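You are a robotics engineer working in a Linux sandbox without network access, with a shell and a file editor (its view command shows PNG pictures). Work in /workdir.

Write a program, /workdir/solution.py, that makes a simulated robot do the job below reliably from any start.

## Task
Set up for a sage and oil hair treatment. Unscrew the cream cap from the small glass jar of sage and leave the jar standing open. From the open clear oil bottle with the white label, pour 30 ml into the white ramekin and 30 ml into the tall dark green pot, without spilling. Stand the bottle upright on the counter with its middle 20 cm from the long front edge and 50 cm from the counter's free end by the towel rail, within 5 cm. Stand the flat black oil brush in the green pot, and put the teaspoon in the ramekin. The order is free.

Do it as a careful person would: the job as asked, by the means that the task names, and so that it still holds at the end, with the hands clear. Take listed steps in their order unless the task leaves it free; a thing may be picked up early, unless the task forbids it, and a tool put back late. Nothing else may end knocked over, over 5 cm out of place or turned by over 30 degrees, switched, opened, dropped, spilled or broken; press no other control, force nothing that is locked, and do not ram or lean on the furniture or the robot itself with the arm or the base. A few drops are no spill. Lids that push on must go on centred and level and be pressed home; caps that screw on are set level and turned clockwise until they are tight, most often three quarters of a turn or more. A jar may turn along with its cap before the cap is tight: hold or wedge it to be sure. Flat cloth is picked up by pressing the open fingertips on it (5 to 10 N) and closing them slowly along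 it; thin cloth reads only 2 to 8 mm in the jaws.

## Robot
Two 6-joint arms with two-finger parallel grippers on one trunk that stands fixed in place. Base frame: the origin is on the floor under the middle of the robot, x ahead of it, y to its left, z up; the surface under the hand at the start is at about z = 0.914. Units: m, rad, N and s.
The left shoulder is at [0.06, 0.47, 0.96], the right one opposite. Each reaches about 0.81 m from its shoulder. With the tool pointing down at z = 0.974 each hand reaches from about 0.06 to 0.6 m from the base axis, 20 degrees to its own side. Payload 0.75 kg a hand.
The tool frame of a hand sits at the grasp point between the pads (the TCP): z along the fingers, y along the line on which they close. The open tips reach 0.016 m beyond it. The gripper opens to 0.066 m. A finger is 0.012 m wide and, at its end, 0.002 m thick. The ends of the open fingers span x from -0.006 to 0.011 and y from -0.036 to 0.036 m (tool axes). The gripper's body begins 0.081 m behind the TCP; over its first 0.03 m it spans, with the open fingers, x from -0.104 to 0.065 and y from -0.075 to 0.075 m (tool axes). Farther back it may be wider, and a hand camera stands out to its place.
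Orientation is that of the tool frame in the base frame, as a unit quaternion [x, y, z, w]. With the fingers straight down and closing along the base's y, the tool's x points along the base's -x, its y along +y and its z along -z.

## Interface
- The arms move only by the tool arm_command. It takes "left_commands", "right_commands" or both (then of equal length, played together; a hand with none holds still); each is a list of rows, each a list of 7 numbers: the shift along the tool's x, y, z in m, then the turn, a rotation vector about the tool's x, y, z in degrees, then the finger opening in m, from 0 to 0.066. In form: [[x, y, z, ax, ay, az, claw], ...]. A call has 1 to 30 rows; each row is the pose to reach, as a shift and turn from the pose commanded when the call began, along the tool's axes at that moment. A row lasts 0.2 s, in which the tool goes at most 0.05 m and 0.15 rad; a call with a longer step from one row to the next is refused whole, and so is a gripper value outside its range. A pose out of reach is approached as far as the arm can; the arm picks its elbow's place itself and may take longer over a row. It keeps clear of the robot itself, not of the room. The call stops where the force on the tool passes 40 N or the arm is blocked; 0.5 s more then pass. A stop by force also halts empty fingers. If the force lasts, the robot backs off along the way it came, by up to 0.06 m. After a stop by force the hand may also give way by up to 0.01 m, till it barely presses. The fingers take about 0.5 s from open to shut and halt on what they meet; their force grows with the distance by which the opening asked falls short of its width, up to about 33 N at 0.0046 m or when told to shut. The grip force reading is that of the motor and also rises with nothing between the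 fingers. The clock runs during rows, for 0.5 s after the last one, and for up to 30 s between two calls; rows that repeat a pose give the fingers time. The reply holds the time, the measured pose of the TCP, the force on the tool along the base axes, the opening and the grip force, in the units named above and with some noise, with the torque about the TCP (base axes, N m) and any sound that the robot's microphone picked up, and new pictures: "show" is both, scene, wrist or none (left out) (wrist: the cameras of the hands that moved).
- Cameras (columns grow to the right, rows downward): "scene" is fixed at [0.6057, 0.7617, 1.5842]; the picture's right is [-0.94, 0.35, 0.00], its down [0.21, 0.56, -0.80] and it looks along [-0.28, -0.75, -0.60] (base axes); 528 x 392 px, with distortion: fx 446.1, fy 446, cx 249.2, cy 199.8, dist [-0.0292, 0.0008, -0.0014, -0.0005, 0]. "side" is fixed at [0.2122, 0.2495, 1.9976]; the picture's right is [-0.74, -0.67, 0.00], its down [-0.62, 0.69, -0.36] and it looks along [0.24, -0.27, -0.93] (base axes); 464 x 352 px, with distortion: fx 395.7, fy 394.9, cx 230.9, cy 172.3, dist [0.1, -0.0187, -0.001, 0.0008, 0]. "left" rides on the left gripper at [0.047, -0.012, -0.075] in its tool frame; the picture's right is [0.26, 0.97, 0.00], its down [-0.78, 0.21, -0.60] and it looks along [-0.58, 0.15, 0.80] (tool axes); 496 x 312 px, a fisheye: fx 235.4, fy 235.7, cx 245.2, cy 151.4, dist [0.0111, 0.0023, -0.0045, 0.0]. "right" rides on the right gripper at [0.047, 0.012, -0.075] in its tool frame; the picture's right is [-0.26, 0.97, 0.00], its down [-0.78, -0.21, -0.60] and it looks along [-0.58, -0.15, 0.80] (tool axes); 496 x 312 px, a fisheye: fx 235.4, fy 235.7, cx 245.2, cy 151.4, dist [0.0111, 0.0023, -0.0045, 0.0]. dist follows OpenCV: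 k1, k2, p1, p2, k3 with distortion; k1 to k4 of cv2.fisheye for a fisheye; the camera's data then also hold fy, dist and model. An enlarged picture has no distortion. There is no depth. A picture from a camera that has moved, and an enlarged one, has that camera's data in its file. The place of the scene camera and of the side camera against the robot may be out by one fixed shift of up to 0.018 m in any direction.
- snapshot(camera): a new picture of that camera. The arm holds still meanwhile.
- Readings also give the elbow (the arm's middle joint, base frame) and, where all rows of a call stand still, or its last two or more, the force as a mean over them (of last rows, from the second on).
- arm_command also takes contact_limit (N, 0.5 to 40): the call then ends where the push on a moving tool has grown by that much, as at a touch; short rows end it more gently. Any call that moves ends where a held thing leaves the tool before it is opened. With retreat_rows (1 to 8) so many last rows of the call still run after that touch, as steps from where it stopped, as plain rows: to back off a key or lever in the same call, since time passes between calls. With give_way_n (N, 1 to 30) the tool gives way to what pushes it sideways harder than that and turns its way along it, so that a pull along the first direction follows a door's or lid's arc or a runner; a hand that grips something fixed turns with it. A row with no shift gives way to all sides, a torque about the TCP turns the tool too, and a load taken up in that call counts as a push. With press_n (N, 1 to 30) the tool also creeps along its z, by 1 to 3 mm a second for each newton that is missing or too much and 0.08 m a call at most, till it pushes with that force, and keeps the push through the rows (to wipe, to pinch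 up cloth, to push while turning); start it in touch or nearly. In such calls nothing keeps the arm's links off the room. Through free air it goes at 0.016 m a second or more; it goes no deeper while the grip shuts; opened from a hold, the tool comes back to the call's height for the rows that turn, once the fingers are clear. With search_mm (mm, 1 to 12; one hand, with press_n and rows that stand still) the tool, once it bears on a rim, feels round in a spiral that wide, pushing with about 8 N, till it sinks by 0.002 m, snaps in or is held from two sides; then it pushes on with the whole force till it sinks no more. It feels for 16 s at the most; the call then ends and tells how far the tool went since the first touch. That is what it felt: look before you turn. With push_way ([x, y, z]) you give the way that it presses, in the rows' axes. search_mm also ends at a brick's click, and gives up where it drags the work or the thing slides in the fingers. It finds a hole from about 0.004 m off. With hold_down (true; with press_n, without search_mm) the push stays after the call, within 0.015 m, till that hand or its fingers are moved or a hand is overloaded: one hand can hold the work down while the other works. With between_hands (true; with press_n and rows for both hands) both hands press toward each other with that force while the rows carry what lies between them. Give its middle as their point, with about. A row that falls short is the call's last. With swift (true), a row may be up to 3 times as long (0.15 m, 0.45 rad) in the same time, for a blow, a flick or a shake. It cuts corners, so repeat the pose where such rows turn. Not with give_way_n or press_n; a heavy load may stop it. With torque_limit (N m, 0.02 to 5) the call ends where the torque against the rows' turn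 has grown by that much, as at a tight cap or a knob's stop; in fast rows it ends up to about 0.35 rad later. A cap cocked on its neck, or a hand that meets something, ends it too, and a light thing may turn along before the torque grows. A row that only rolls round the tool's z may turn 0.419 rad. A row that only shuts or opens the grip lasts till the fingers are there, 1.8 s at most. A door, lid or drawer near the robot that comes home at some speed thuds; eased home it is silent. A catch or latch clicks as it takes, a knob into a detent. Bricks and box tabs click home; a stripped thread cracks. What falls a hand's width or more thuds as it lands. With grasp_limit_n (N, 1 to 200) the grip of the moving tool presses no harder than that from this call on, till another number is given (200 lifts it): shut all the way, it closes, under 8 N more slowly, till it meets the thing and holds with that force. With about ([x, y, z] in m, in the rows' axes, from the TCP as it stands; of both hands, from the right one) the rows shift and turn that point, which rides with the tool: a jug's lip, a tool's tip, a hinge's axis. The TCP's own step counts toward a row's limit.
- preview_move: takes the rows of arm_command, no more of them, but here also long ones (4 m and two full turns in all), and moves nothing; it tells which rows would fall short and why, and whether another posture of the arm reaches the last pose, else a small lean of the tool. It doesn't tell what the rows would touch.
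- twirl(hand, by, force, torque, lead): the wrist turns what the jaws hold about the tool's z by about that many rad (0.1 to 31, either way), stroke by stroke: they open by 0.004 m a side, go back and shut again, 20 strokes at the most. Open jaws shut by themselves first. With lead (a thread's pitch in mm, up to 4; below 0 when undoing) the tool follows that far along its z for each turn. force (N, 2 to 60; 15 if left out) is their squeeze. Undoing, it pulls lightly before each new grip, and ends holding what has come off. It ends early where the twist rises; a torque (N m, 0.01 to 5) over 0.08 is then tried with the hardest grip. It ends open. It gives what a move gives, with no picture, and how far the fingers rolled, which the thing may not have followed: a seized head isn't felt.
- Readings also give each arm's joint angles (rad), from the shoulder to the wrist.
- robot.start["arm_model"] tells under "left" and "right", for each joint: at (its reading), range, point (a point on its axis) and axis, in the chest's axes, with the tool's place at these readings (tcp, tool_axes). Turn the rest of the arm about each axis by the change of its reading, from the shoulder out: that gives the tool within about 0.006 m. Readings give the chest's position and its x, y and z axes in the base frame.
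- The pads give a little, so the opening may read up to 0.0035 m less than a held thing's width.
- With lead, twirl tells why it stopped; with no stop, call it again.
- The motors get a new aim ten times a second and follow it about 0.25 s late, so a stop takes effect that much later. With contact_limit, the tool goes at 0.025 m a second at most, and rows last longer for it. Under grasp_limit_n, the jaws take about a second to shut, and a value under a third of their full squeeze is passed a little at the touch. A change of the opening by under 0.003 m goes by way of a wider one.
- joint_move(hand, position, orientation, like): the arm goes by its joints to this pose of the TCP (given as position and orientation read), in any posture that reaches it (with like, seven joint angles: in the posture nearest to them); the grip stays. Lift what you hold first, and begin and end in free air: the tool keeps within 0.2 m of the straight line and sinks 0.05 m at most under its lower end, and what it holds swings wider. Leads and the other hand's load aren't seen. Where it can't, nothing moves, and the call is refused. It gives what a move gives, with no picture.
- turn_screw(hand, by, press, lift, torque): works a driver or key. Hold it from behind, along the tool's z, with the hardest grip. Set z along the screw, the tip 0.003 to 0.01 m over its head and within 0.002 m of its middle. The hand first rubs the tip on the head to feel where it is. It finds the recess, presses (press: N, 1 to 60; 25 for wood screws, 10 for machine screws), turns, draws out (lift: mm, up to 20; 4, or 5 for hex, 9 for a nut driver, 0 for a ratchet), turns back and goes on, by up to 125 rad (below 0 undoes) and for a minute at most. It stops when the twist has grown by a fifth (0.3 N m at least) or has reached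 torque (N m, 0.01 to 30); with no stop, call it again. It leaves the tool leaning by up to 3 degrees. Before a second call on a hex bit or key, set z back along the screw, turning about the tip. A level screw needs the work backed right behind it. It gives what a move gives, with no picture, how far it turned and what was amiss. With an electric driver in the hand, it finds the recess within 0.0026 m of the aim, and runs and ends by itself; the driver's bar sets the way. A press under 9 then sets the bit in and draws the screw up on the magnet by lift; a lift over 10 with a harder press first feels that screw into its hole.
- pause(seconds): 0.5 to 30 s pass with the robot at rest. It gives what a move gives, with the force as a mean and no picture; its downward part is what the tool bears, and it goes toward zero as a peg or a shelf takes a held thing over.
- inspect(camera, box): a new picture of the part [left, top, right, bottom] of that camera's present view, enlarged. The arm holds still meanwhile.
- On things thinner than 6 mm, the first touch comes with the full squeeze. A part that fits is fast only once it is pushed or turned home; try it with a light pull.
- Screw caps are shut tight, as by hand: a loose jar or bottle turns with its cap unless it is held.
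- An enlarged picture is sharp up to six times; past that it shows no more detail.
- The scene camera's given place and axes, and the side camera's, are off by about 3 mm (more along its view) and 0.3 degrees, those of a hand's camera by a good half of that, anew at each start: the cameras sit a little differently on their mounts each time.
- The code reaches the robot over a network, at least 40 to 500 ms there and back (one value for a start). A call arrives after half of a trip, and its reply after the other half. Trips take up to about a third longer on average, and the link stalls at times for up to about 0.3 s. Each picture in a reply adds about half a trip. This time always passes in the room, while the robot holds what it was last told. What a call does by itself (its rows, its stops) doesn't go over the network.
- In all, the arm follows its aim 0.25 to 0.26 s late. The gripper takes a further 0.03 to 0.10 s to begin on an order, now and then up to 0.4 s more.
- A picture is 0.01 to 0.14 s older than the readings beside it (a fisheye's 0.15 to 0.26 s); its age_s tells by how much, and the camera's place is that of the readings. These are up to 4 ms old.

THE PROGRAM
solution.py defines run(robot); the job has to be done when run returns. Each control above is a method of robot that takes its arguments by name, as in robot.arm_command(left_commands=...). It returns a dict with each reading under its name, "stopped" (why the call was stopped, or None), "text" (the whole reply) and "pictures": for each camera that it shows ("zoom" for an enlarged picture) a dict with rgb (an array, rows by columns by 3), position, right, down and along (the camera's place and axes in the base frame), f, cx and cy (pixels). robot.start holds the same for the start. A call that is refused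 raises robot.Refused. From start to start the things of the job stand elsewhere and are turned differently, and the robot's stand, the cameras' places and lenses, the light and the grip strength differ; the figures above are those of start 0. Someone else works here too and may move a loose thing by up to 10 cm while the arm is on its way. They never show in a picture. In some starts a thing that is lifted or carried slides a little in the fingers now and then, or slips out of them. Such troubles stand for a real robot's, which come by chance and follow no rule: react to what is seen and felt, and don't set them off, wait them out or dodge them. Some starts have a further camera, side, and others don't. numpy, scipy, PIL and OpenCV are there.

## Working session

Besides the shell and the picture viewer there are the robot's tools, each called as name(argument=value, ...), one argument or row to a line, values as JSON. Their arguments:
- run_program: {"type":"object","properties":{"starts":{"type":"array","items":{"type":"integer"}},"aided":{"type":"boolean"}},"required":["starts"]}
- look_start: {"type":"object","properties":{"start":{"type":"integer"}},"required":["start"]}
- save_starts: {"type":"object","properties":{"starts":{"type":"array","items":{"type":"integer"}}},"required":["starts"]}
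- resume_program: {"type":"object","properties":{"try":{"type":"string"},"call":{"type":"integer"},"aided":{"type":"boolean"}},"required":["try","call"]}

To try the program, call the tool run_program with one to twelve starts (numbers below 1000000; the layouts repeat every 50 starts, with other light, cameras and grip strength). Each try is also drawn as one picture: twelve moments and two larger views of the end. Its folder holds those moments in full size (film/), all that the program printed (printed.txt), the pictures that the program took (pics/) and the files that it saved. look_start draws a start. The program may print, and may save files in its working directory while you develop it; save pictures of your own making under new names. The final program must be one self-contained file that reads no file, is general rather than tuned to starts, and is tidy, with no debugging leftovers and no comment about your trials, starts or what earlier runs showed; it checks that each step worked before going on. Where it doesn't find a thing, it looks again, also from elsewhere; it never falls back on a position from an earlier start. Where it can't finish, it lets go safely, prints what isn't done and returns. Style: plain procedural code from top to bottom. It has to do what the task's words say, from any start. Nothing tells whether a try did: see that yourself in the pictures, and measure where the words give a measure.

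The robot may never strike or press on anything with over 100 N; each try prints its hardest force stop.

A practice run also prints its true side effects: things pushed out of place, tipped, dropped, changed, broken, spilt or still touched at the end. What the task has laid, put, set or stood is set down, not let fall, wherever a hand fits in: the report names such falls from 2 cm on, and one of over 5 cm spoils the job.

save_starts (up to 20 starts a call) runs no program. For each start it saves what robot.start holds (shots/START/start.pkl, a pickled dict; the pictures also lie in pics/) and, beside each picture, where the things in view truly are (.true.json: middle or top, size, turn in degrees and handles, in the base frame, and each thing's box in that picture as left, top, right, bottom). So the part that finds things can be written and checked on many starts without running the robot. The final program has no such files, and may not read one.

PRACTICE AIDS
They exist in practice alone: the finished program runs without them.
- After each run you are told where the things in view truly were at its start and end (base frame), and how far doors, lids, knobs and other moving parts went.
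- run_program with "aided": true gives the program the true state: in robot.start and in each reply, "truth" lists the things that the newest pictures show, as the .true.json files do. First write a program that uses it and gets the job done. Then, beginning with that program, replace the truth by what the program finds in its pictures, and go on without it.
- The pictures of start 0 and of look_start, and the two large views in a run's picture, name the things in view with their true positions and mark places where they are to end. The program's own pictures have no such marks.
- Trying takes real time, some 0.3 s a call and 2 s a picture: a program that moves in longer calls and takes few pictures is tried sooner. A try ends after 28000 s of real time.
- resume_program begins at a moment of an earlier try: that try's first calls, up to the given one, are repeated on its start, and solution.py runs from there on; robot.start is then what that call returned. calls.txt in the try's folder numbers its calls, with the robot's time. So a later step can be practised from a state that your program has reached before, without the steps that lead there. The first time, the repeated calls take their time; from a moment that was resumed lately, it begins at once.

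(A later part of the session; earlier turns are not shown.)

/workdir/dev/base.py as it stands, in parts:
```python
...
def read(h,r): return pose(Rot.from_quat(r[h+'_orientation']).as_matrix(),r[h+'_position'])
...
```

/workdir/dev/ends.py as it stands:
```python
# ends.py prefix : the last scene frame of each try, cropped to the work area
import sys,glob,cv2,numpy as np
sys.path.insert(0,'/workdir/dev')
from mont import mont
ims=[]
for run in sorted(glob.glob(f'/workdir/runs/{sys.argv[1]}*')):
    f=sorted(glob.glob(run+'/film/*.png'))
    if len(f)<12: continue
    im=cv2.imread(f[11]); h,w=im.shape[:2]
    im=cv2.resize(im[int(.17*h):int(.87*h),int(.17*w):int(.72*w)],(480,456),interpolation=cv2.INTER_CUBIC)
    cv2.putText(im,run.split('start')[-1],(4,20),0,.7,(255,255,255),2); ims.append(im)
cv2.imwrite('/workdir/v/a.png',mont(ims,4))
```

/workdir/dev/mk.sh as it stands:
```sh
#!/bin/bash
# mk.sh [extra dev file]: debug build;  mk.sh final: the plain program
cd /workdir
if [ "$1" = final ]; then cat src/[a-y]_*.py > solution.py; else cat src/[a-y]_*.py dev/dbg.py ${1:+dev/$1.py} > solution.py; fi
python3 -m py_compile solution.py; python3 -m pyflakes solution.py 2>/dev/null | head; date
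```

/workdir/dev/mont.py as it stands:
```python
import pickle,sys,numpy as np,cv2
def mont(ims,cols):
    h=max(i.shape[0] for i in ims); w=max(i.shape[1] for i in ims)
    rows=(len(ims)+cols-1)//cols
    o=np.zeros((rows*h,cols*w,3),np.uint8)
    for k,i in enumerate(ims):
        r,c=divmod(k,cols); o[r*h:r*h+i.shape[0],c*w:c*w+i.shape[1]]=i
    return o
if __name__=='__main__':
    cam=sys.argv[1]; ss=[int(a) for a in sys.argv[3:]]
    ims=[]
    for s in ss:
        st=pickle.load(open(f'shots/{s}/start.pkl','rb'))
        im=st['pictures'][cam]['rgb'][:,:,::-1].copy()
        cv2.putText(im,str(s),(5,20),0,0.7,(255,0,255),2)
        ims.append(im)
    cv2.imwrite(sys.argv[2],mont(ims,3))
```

```bash
cd /workdir && bash dev/mk.sh final && awk 'length>130' solution.py | wc -l && cp solution.py dev/final_038.py && diff dev/final_037.py dev/final_038.py; python3 -c "import ast;ast.parse(open('solution.py').read())"; md5sum solution.py dev/final_037.py
```

```text
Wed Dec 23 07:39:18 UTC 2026
0
1434a1435
>                 S.blind.append(tool_pose(hand))
1599a1601,1606
> def blind_cost(tools):
>     """The cost of coming to these tool poses from a side from which a hand's camera could not make the thing out."""
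>     return sum(3 * ((tools[:, :3, 2] @ blind[:3, 2] > 0.92) & (norm(tools[:, :3, 3] - blind[:3, 3], axis=1) < 0.1))
>                for blind in S.blind)
> 
> 
1604c1611
<         return cost + extra(), q
---
>         return cost + extra() + blind_cost(S.place[name] @ grasps), q
1635a1643
>     S.blind.clear()
1961a1970,1981
> def enter_ramekin(hand, target, rise):
>     """Lowers the spoon's tip past the rim near the ramekin's middle, where there is room, lest it catch on the far side."""
>     ahead = (target @ S.held[hand][1])[:3, 0] * [1, 1, 0]
>     for back in (0.014, 0.007):
>         poses = shift(np.outer([rise, 0.02], UP) - back * ahead / norm(ahead)) @ target
>         cost = rate(hand, poses[None], WIDTH["spoon"], S.held[hand], ("counter", "ramekin"))[0][0]
>         if cost < 8 and all(reachable(hand, pose) for pose in poses):
>             for pose in poses:
>                 glide(hand, pose, step=0.005, tolerance=0.003, rounds=2)
>             return
> 
> 
1968a1989,1990
>     if vessel == "ramekin":
>         enter_ramekin(hand, target, rise)
2134c2156
<                    place={}, held={}, lost={}, origin={}, stowed=set(), loosened=False, opened=False,
---
>                    place={}, held={}, lost={}, blind=[], origin={}, stowed=set(), loosened=False, opened=False,
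bc9ce3af094fd311235b715a4295b7f5  solution.py
6f83cf245d64bf78659bee66423fb811  dev/final_037.py
```

run_program(
  starts=[650,652],
)

```text
start 650: the program ran to its end; ended at 606 s after 444 calls; force stops 0; side effects: none; picture: runs/038_start650/film.png
truly, at the start (base frame, m): sage jar middle [0.553, -0.291, 0.961], turned 159.0 degrees; coconut oil bottle middle [0.503, -0.215, 0.984], turned 53.0 degrees; oil dish middle [0.494, -0.027, 0.937], turned -139.0 degrees; brush pot middle [0.404, 0.085, 0.964], turned -174.0 degrees; counter front top [0.435, -0.45, 0.914], turned -180.0 degrees; oil brush middle [0.515, 0.261, 0.918], turned -8.0 degrees; teaspoon middle [0.348, -0.034, 0.921], turned -179.0 degrees; spice jar lid middle [0.553, -0.291, 1.005], turned 159.0 degrees
truly, at the end (base frame, m): sage jar middle [0.556, -0.292, 0.961], turned 149.0 degrees; coconut oil bottle middle [0.501, -0.173, 0.984], turned 19.0 degrees; oil dish middle [0.494, -0.027, 0.937], turned -139.0 degrees; brush pot middle [0.404, 0.085, 0.964], turned -174.0 degrees; counter front top [0.435, -0.45, 0.914], turned -180.0 degrees; oil brush middle [0.397, 0.063, 1.013], turned 72.0 degrees; teaspoon middle [0.526, -0.015, 0.956], turned -161.0 degrees; spice jar lid middle [0.357, -0.233, 0.922], turned 122.0 degrees
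truly, parts that move: black clip lever turns from 0 (shut) to 34 (open) degrees: -0 at the start, -0 to -0 on the way, -0 at the end; pink clip lever turns from 0 (shut) to 34 (open) degrees: -0 at the start, -0 to -0 on the way, -0 at the end; teal clip lever turns from 0 (shut) to 34 (open) degrees: -0 at the start, -0 to -0 on the way, -0 at the end; brown claw clip wing turns from 0 (shut) to 58 (open) degrees: -0 at the start, -0 to -0 on the way, -0 at the end; curling iron clamp turns from 0 (shut) to 24 (open) degrees: -0 at the start, -0 to -0 on the way, -0 at the end; top end chest drawer slides from 0 (shut) to 455 (open) mm: 0 at the start, 0 to 0 on the way, 0 at the end; curling iron dial turns from 0 (shut) to 240 (open) degrees: 0 at the start, 0 to 0 on the way, 0 at the end
Poured, by the level in the bottle: 28.9 ml into the ramekin, 29.6 ml into the pot.
All done.

start 652: the program ran to its end; ended at 784 s after 545 calls; force stops 0; side effects: none; picture: runs/038_start652/film.png
truly, at the start (base frame, m): sage jar middle [0.409, -0.297, 0.961], turned 73.0 degrees; coconut oil bottle middle [0.44, -0.168, 0.984], turned 41.0 degrees; oil dish middle [0.459, -0.057, 0.937], turned 68.0 degrees; brush pot middle [0.47, 0.058, 0.964], turned -164.0 degrees; counter front top [0.385, -0.5, 0.914], turned -180.0 degrees; oil brush middle [0.464, 0.208, 0.918], turned -124.0 degrees; teaspoon middle [0.334, 0.041, 0.921], turned -111.0 degrees; spice jar lid middle [0.409, -0.297, 1.005], turned 73.0 degrees; pink clip lever middle [0.62, -0.35, 0.929], turned to -0.0 degrees (shut 0.0, open 34.0); elastic hair tie middle [0.634, -0.441, 0.916]; hair lock middle [0.71, -0.507, 1.224]; hair lock middle [0.71, -0.517, 1.217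]; hair lock middle [0.71, -0.528, 1.212]; sectioning clip middle [0.62, -0.35, 0.922], turned -172.0 degrees; hair lock middle [0.71, -0.539, 1.208]; hair lock middle [0.71, -0.55, 1.213]
truly, at the end (base frame, m): sage jar middle [0.409, -0.299, 0.961], turned 74.0 degrees; coconut oil bottle middle [0.448, -0.222, 0.984], turned 2.0 degrees; oil dish middle [0.459, -0.057, 0.937], turned 68.0 degrees; brush pot middle [0.47, 0.058, 0.964], turned -164.0 degrees; counter front top [0.385, -0.5, 0.914], turned -180.0 degrees; oil brush middle [0.491, 0.067, 1.013], turned -157.0 degrees; teaspoon middle [0.483, -0.034, 0.956], turned -141.0 degrees
truly, parts that move: pink clip lever turns from 0 (shut) to 34 (open) degrees: -0 at the start, -0 to -0 on the way, -0 at the end; black clip lever turns from 0 (shut) to 34 (open) degrees: -0 at the start, -0 to -0 on the way, -0 at the end; teal clip lever turns from 0 (shut) to 34 (open) degrees: -0 at the start, -0 to -0 on the way, -0 at the end; curling iron clamp turns from 0 (shut) to 24 (open) degrees: -0 at the start, -0 to -0 on the way, -0 at the end; curling iron dial turns from 0 (shut) to 240 (open) degrees: 0 at the start, 0 to 0 on the way, 0 at the end; second end chest drawer slides from 0 (shut) to 455 (open) mm: 0 at the start, 0 to 0 on the way, 0 at the end; brown claw clip wing turns from 0 (shut) to 58 (open) degrees: -0 at the start, -0 to -0 on the way, -0 at the end; top end chest drawer slides from 0 (shut) to 455 (open) mm: 0 at the start, 0 to 0 on the way, 0 at the end
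Poured, by the level in the bottle: 29.4 ml into the ramekin, 30.1 ml into the pot.
All done.
```

```bash
cd /workdir && md5sum solution.py dev/final_038.py dev/final_037.py && ls -ld --time-style=full-iso runs/038_* runs/037_* && for d in runs/038_*; do ls -l --time-style=full-iso $d | head -8; ls -l --time-style=full-iso $d/pics | sed -n '2p;$p'; done; uptime; nproc; cat runs/038_start65*/printed.txt
```

```text
bc9ce3af094fd311235b715a4295b7f5  solution.py
bc9ce3af094fd311235b715a4295b7f5  dev/final_038.py
6f83cf245d64bf78659bee66423fb811  dev/final_037.py
drwxr-xr-x 4 agent agent 4096 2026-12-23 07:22:47.139332837 +0000 runs/037_start647
drwxr-xr-x 4 agent agent 4096 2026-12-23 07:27:59.247344244 +0000 runs/037_start648
drwxr-xr-x 4 agent agent 4096 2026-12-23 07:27:28.595343124 +0000 runs/037_start649
drwxr-xr-x 4 agent agent 4096 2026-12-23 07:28:28.683345320 +0000 runs/037_start650
drwxr-xr-x 4 agent agent 4096 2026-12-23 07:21:21.879329721 +0000 runs/037_start651
drwxr-xr-x 4 agent agent 4096 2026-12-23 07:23:11.923333743 +0000 runs/037_start652
drwxr-xr-x 4 agent agent 4096 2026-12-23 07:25:18.479338368 +0000 runs/037_start653
drwxr-xr-x 4 agent agent 4096 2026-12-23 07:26:48.203341648 +0000 runs/037_start654
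drwxr-xr-x 4 agent agent 4096 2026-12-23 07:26:12.019340325 +0000 runs/037_start655
drwxr-xr-x 4 agent agent 4096 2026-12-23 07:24:46.067337184 +0000 runs/037_start656
drwxr-xr-x 4 agent agent 4096 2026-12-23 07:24:35.927336813 +0000 runs/037_start657
drwxr-xr-x 4 agent agent 4096 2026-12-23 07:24:44.703337134 +0000 runs/037_start658
drwxr-xr-x 4 agent agent 4096 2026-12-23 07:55:35.635404784 +0000 runs/038_start650
drwxr-xr-x 4 agent agent 4096 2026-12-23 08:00:53.919416417 +0000 runs/038_start652
total 1756
-rw-r--r-- 1 agent agent    9896 1970-01-01 00:00:00.000000000 +0000 calls.txt
drwxr-xr-x 2 agent agent    4096 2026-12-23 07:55:35.599404783 +0000 film
-rw-r--r-- 1 agent agent 1655418 1970-01-01 00:00:00.000000000 +0000 film.png
drwxr-xr-x 2 agent agent   12288 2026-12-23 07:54:57.159743788 +0000 pics
-rw-r--r-- 1 agent agent      94 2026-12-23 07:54:57.215403380 +0000 printed.txt
-rw-r--r-- 1 agent agent  104458 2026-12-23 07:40:26.310878444 +0000 solution.py
-rw-r--r-- 1 agent agent    270 1970-01-01 00:00:00.000000000 +0000 000_left.json
-rw-r--r-- 1 agent agent 295866 1970-01-01 00:00:00.000000000 +0000 477_zoom.png
total 1584
-rw-r--r-- 1 agent agent   12095 1970-01-01 00:00:00.000000000 +0000 calls.txt
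drwxr-xr-x 2 agent agent    4096 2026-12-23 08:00:53.879416416 +0000 film
-rw-r--r-- 1 agent agent 1473450 1970-01-01 00:00:00.000000000 +0000 film.png
drwxr-xr-x 2 agent agent   20480 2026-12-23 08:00:01.247080573 +0000 pics
-rw-r--r-- 1 agent agent      94 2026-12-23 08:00:01.315414494 +0000 printed.txt
-rw-r--r-- 1 agent agent  104458 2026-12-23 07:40:27.067473199 +0000 solution.py
-rw-r--r-- 1 agent agent    271 1970-01-01 00:00:00.000000000 +0000 000_left.json
-rw-r--r-- 1 agent agent 216802 1970-01-01 00:00:00.000000000 +0000 585_zoom.png
 08:04:43 up 19:05,  0 users,  load average: 0.00, 0.03, 0.14
2
Poured, by the level in the bottle: 28.9 ml into the ramekin, 29.6 ml into the pot.
All done.
Poured, by the level in the bottle: 29.4 ml into the ramekin, 30.1 ml into the pot.
All done.
```

run_program(
  starts=[659,660,661,662,663,664],
)

```text
start 659: the program ran to its end; ended at 760 s after 523 calls; force stops 1, the hardest at 40 N; side effects: none; picture: runs/039_start659/film.png
truly, at the start (base frame, m): sage jar middle [0.529, -0.369, 0.961], turned -17.0 degrees; coconut oil bottle middle [0.499, -0.11, 0.984], turned -119.0 degrees; oil dish middle [0.566, 0.028, 0.937], turned -94.0 degrees; brush pot middle [0.557, 0.231, 0.964], turned 81.0 degrees; counter front top [0.435, -0.45, 0.914], turned -180.0 degrees; oil brush middle [0.38, 0.214, 0.918], turned 90.0 degrees; teaspoon middle [0.369, -0.029, 0.921], turned -174.0 degrees; spice jar lid middle [0.529, -0.369, 1.005], turned -17.0 degrees
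truly, at the end (base frame, m): sage jar middle [0.527, -0.368, 0.961], turned -16.0 degrees; coconut oil bottle middle [0.494, -0.167, 0.984], turned 101.0 degrees; oil dish middle [0.566, 0.028, 0.937], turned -94.0 degrees; brush pot middle [0.557, 0.231, 0.964], turned 80.0 degrees; counter front top [0.435, -0.45, 0.914], turned -180.0 degrees; oil brush middle [0.562, 0.209, 1.013], turned 102.0 degrees; teaspoon middle [0.549, -0.002, 0.956], turned 58.0 degrees
truly, parts that move: black clip lever turns from 0 (shut) to 34 (open) degrees: -0 at the start, -0 to -0 on the way, -0 at the end; pink clip lever turns from 0 (shut) to 34 (open) degrees: -0 at the start, -0 to -0 on the way, -0 at the end; teal clip lever turns from 0 (shut) to 34 (open) degrees: -0 at the start, -0 to -0 on the way, -0 at the end; brown claw clip wing turns from 0 (shut) to 58 (open) degrees: -0 at the start, -0 to -0 on the way, -0 at the end; curling iron clamp turns from 0 (shut) to 24 (open) degrees: -0 at the start, -0 to -0 on the way, -0 at the end; curling iron dial turns from 0 (shut) to 240 (open) degrees: 0 at the start, 0 to 0 on the way, 0 at the end; top end chest drawer slides from 0 (shut) to 455 (open) mm: 0 at the start, 0 to 0 on the way, 0 at the end; second end chest drawer slides from 0 (shut) to 455 (open) mm: 0 at the start, 0 to 0 on the way, 0 at the end
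While trying to put the teaspoon in the ramekin: the spoon has been moved.
Poured, by the level in the bottle: 29.9 ml into the ramekin, 30.7 ml into the pot.
All done.

start 660: the program ran to its end; ended at 629 s after 452 calls; force stops 0; side effects: none; picture: runs/039_start660/film.png
truly, at the start (base frame, m): sage jar middle [0.569, -0.24, 0.961], turned -40.0 degrees; coconut oil bottle middle [0.483, -0.086, 0.984], turned 170.0 degrees; oil dish middle [0.52, 0.0, 0.937], turned 180.0 degrees; brush pot middle [0.54, 0.108, 0.964], turned -12.0 degrees; counter front top [0.435, -0.45, 0.914], turned -180.0 degrees; oil brush middle [0.46, 0.224, 0.918], turned 1.0 degrees; teaspoon middle [0.402, 0.038, 0.921], turned 58.0 degrees; spice jar lid middle [0.569, -0.24, 1.005], turned -40.0 degrees
truly, at the end (base frame, m): sage jar middle [0.567, -0.244, 0.961], turned -31.0 degrees; coconut oil bottle middle [0.498, -0.162, 0.984], turned 117.0 degrees; oil dish middle [0.52, 0.0, 0.937], turned 180.0 degrees; brush pot middle [0.54, 0.108, 0.964], turned -12.0 degrees; counter front top [0.435, -0.45, 0.914], turned -180.0 degrees; oil brush middle [0.539, 0.085, 1.013], turned 88.0 degrees; teaspoon middle [0.494, 0.025, 0.957], turned -37.0 degrees; spice jar lid middle [0.358, -0.206, 0.922], turned -63.0 degrees
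truly, parts that move: black clip lever turns from 0 (shut) to 34 (open) degrees: -0 at the start, -0 to -0 on the way, -0 at the end; pink clip lever turns from 0 (shut) to 34 (open) degrees: -0 at the start, -0 to -0 on the way, -0 at the end; teal clip lever turns from 0 (shut) to 34 (open) degrees: -0 at the start, -0 to -0 on the way, -0 at the end; brown claw clip wing turns from 0 (shut) to 58 (open) degrees: -0 at the start, -0 to -0 on the way, -0 at the end; top end chest drawer slides from 0 (shut) to 455 (open) mm: 0 at the start, 0 to 0 on the way, 0 at the end; curling iron clamp turns from 0 (shut) to 24 (open) degrees: -0 at the start, -0 to -0 on the way, -0 at the end; second end chest drawer slides from 0 (shut) to 455 (open) mm: 0 at the start, 0 to 0 on the way, 0 at the end; curling iron dial turns from 0 (shut) to 240 (open) degrees: 0 at the start, 0 to 0 on the way, 0 at the end
Poured, by the level in the bottle: 29.8 ml into the ramekin, 28.7 ml into the pot.
All done.

start 661: the program ran to its end; ended at 823 s after 604 calls; force stops 0; side effects: none; picture: runs/039_start661/film.png
truly, at the start (base frame, m): sage jar middle [0.504, -0.2, 0.961], turned 10.0 degrees; coconut oil bottle middle [0.614, -0.163, 0.984], turned -62.0 degrees; oil dish middle [0.494, 0.078, 0.937], turned 87.0 degrees; brush pot middle [0.613, -0.026, 0.964], turned 14.0 degrees; counter front top [0.535, -0.45, 0.914], turned -180.0 degrees; oil brush middle [0.617, 0.223, 0.918], turned -21.0 degrees; teaspoon middle [0.472, -0.062, 0.921], turned 56.0 degrees; spice jar lid middle [0.504, -0.2, 1.005], turned 10.0 degrees
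truly, at the end (base frame, m): sage jar middle [0.516, -0.201, 0.961], turned 6.0 degrees; coconut oil bottle middle [0.612, -0.176, 0.984], turned -125.0 degrees; oil dish middle [0.494, 0.078, 0.937], turned 87.0 degrees; brush pot middle [0.613, -0.026, 0.964], turned 14.0 degrees; counter front top [0.535, -0.45, 0.914], turned -180.0 degrees; oil brush middle [0.607, -0.003, 1.013], turned -77.0 degrees; teaspoon middle [0.505, -0.134, 0.921], turned 56.0 degrees; spice jar lid middle [0.543, -0.288, 0.922], turned -44.0 degrees
truly, parts that move: black clip lever turns from 0 (shut) to 34 (open) degrees: -0 at the start, -0 to -0 on the way, -0 at the end; pink clip lever turns from 0 (shut) to 34 (open) degrees: -0 at the start, -0 to -0 on the way, -0 at the end; teal clip lever turns from 0 (shut) to 34 (open) degrees: -0 at the start, -0 to -0 on the way, -0 at the end; top end chest drawer slides from 0 (shut) to 455 (open) mm: 0 at the start, 0 to 0 on the way, 0 at the end; curling iron clamp turns from 0 (shut) to 24 (open) degrees: -0 at the start, -0 to -0 on the way, -0 at the end; brown claw clip wing turns from 0 (shut) to 58 (open) degrees: -0 at the start, -0 to -0 on the way, -0 at the end; second end chest drawer slides from 0 (shut) to 455 (open) mm: 0 at the start, 0 to 0 on the way, 0 at the end; curling iron dial turns from 0 (shut) to 240 (open) degrees: 0 at the start, 0 to 0 on the way, 0 at the end
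While trying to put the teaspoon in the ramekin: the right hand has no room or reach.
While trying to put the teaspoon in the ramekin: the right hand has no room or reach.
While trying to put the teaspoon in the ramekin: the right hand has no room or reach.
While trying to put the teaspoon in the ramekin: the right hand has no room or reach.
While trying to put the teaspoon in the ramekin: the right hand has no room or reach.
While trying to put the teaspoon in the ramekin: the right hand has no room or reach.
While trying to put the teaspoon in the ramekin: the right hand has no room or reach.
Poured, by the level in the bottle: 29.9 ml into the ramekin, 30.4 ml into the pot.
Not done: put the teaspoon in the ramekin.

start 662: the program ran to its end; ended at 624 s after 444 calls; force stops 0; side effects: none; picture: runs/039_start662/film.png
truly, at the start (base frame, m): sage jar middle [0.422, -0.349, 0.961], turned -157.0 degrees; coconut oil bottle middle [0.504, -0.153, 0.984], turned 139.0 degrees; oil dish middle [0.503, -0.041, 0.937], turned -125.0 degrees; brush pot middle [0.446, 0.118, 0.964], turned 37.0 degrees; counter front top [0.435, -0.45, 0.914], turned -180.0 degrees; oil brush middle [0.489, 0.232, 0.918], turned -161.0 degrees; teaspoon middle [0.338, -0.054, 0.921], turned -99.0 degrees; spice jar lid middle [0.422, -0.349, 1.005], turned -157.0 degrees
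truly, at the end (base frame, m): sage jar middle [0.421, -0.349, 0.961], turned -168.0 degrees; coconut oil bottle middle [0.498, -0.172, 0.984], turned 117.0 degrees; oil dish middle [0.503, -0.041, 0.937], turned -125.0 degrees; brush pot middle [0.446, 0.117, 0.964], turned 38.0 degrees; counter front top [0.435, -0.45, 0.914], turned -180.0 degrees; oil brush middle [0.467, 0.127, 1.014], turned -151.0 degrees; teaspoon middle [0.508, -0.007, 0.956], turned -102.0 degrees; spice jar lid middle [0.51, -0.262, 0.922], turned -60.0 degrees
truly, parts that move: black clip lever turns from 0 (shut) to 34 (open) degrees: -0 at the start, -0 to -0 on the way, -0 at the end; pink clip lever turns from 0 (shut) to 34 (open) degrees: -0 at the start, -0 to -0 on the way, -0 at the end; teal clip lever turns from 0 (shut) to 34 (open) degrees: -0 at the start, -0 to -0 on the way, -0 at the end; brown claw clip wing turns from 0 (shut) to 58 (open) degrees: -0 at the start, -0 to -0 on the way, -0 at the end; top end chest drawer slides from 0 (shut) to 455 (open) mm: 0 at the start, 0 to 0 on the way, 0 at the end; curling iron clamp turns from 0 (shut) to 24 (open) degrees: -0 at the start, -0 to -0 on the way, -0 at the end; second end chest drawer slides from 0 (shut) to 455 (open) mm: 0 at the start, 0 to 0 on the way, 0 at the end; curling iron dial turns from 0 (shut) to 240 (open) degrees: 0 at the start, 0 to 0 on the way, 0 at the end
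Poured, by the level in the bottle: 29.4 ml into the ramekin, 29.1 ml into the pot.
All done.

start 663: the program ran to its end; ended at 1146 s after 702 calls; force stops 0; side effects: none; picture: runs/039_start663/film.png
truly, at the start (base frame, m): sage jar middle [0.389, -0.13, 0.961], turned -160.0 degrees; coconut oil bottle middle [0.49, -0.15, 0.984], turned -4.0 degrees; oil dish middle [0.502, 0.003, 0.937], turned 3.0 degrees; brush pot middle [0.535, 0.126, 0.964], turned -69.0 degrees; counter front top [0.435, -0.4, 0.914], turned -180.0 degrees; oil brush middle [0.41, 0.262, 0.918], turned 174.0 degrees; teaspoon middle [0.351, 0.169, 0.921], turned 34.0 degrees; spice jar lid middle [0.389, -0.13, 1.005], turned -160.0 degrees
truly, at the end (base frame, m): sage jar middle [0.39, -0.13, 0.961], turned -151.0 degrees; coconut oil bottle middle [0.498, -0.121, 0.984], turned 122.0 degrees; oil dish middle [0.502, 0.003, 0.937], turned 3.0 degrees; brush pot middle [0.535, 0.126, 0.964], turned -69.0 degrees; counter front top [0.435, -0.4, 0.914], turned -180.0 degrees; oil brush middle [0.557, 0.134, 1.013], turned -160.0 degrees; teaspoon middle [0.487, -0.03, 0.957], turned 48.0 degrees; spice jar lid middle [0.416, -0.216, 0.922], turned 151.0 degrees
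truly, parts that move: pink clip lever turns from 0 (shut) to 34 (open) degrees: -0 at the start, -0 to -0 on the way, -0 at the end; black clip lever turns from 0 (shut) to 34 (open) degrees: -0 at the start, -0 to -0 on the way, -0 at the end; teal clip lever turns from 0 (shut) to 34 (open) degrees: -0 at the start, -0 to -0 on the way, -0 at the end; brown claw clip wing turns from 0 (shut) to 58 (open) degrees: -0 at the start, -0 to -0 on the way, -0 at the end; curling iron clamp turns from 0 (shut) to 24 (open) degrees: -0 at the start, -0 to -0 on the way, -0 at the end; top end chest drawer slides from 0 (shut) to 455 (open) mm: 0 at the start, 0 to 0 on the way, 0 at the end; second end chest drawer slides from 0 (shut) to 455 (open) mm: 0 at the start, 0 to 0 on the way, 0 at the end; curling iron dial turns from 0 (shut) to 240 (open) degrees: 0 at the start, 0 to 0 on the way, 0 at the end
While trying to pour 30 ml into the ramekin: the bottle has shifted in the fingers.
While trying to put the teaspoon in the ramekin: the spoon slipped out of the fingers.
While trying to put the teaspoon in the ramekin: the spoon has been moved.
Poured, by the level in the bottle: 31.7 ml into the ramekin, 29.1 ml into the pot.
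All done.

start 664: the program ran to its end; ended at 1032 s after 769 calls; force stops 2, the hardest at 40 N; side effects: none; picture: runs/039_start664/film.png
truly, at the start (base frame, m): sage jar middle [0.594, -0.267, 0.961], turned 7.0 degrees; coconut oil bottle middle [0.544, -0.156, 0.984], turned 94.0 degrees; oil dish middle [0.609, 0.009, 0.937], turned 95.0 degrees; brush pot middle [0.514, 0.125, 0.964], turned -112.0 degrees; counter front top [0.485, -0.45, 0.914], turned -180.0 degrees; oil brush middle [0.495, 0.231, 0.918], turned -165.0 degrees; teaspoon middle [0.475, -0.058, 0.921], turned 92.0 degrees; spice jar lid middle [0.594, -0.267, 1.005], turned 7.0 degrees
truly, at the end (base frame, m): sage jar middle [0.593, -0.269, 0.961], turned 17.0 degrees; coconut oil bottle middle [0.547, -0.166, 0.984], turned -25.0 degrees; oil dish middle [0.609, 0.009, 0.937], turned 95.0 degrees; brush pot middle [0.532, 0.112, 0.964], turned -112.0 degrees; counter front top [0.485, -0.45, 0.914], turned -180.0 degrees; oil brush middle [0.554, 0.111, 1.013], turned 176.0 degrees; teaspoon middle [0.596, 0.038, 0.956], turned -59.0 degrees; spice jar lid middle [0.41, -0.231, 0.922], turned -23.0 degrees
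truly, parts that move: black clip lever turns from 0 (shut) to 34 (open) degrees: -0 at the start, -0 to -0 on the way, -0 at the end; pink clip lever turns from 0 (shut) to 34 (open) degrees: -0 at the start, -0 to -0 on the way, -0 at the end; teal clip lever turns from 0 (shut) to 34 (open) degrees: -0 at the start, -0 to -0 on the way, -0 at the end; brown claw clip wing turns from 0 (shut) to 58 (open) degrees: -0 at the start, -0 to -0 on the way, -0 at the end; top end chest drawer slides from 0 (shut) to 455 (open) mm: 0 at the start, 0 to 0 on the way, 0 at the end; curling iron clamp turns from 0 (shut) to 24 (open) degrees: -0 at the start, -0 to -0 on the way, -0 at the end; second end chest drawer slides from 0 (shut) to 455 (open) mm: 0 at the start, 0 to 0 on the way, 0 at the end; curling iron dial turns from 0 (shut) to 240 (open) degrees: 0 at the start, 0 to 0 on the way, 0 at the end
While trying to pour 30 ml into the pot: the bottle has shifted in the fingers.
While trying to stand the brush in the pot: the pot is no longer where it was.
Poured, by the level in the bottle: 28.9 ml into the ramekin, 28.6 ml into the pot.
All done.
```

```bash
cd /workdir; latest(){ ls -t v/*.png | head -1; }; timeout 20 python3 dev/ends.py 038 && cp "$(latest)" /tmp/ends038.png; timeout 20 python3 dev/ends.py 039 && cp "$(latest)" /tmp/ends039.png; timeout 30 python3 dev/gauges.py 039 0 6 && cp "$(latest)" /tmp/gauges039.png; cp /tmp/ends038.png /tmp/ends039.png /tmp/gauges039.png v/; md5sum solution.py
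```

```text
659 11
660 9
661 10
662 10
663 13
664 19
bc9ce3af094fd311235b715a4295b7f5  solution.py
```

View /workdir/v/ends039.png

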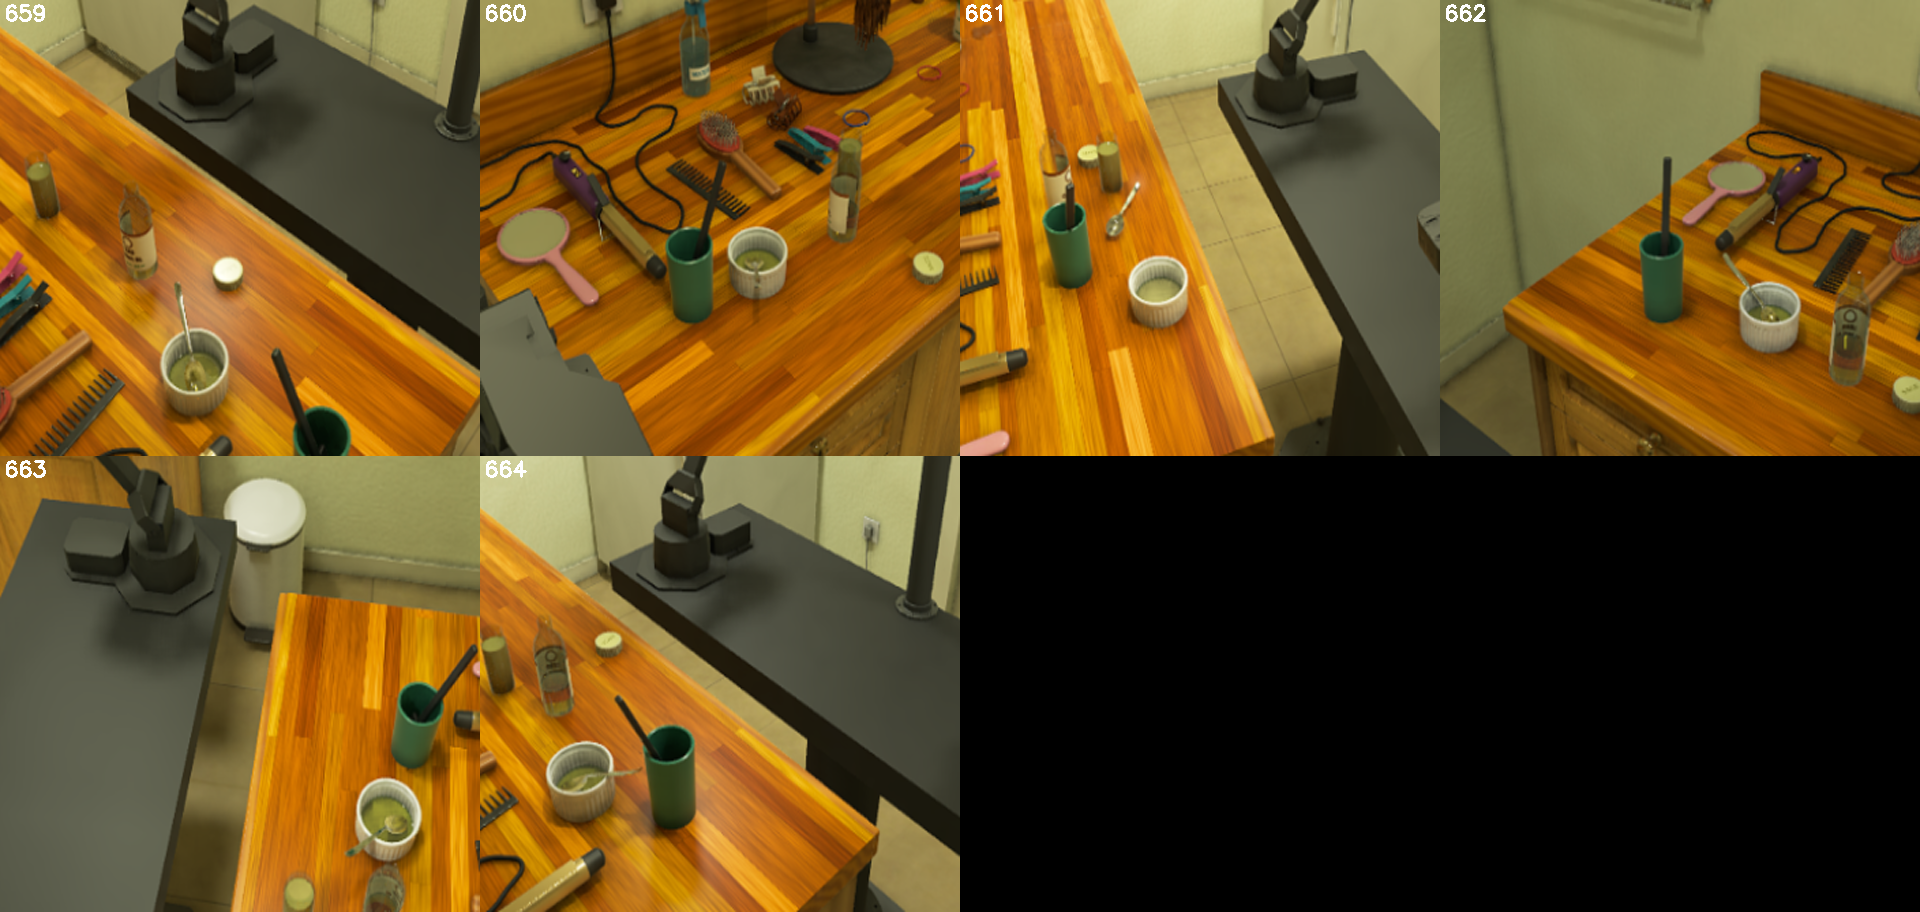

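```bash
md5sum /workdir/solution.py
```

```text
bc9ce3af094fd311235b715a4295b7f5  /workdir/solution.py
```

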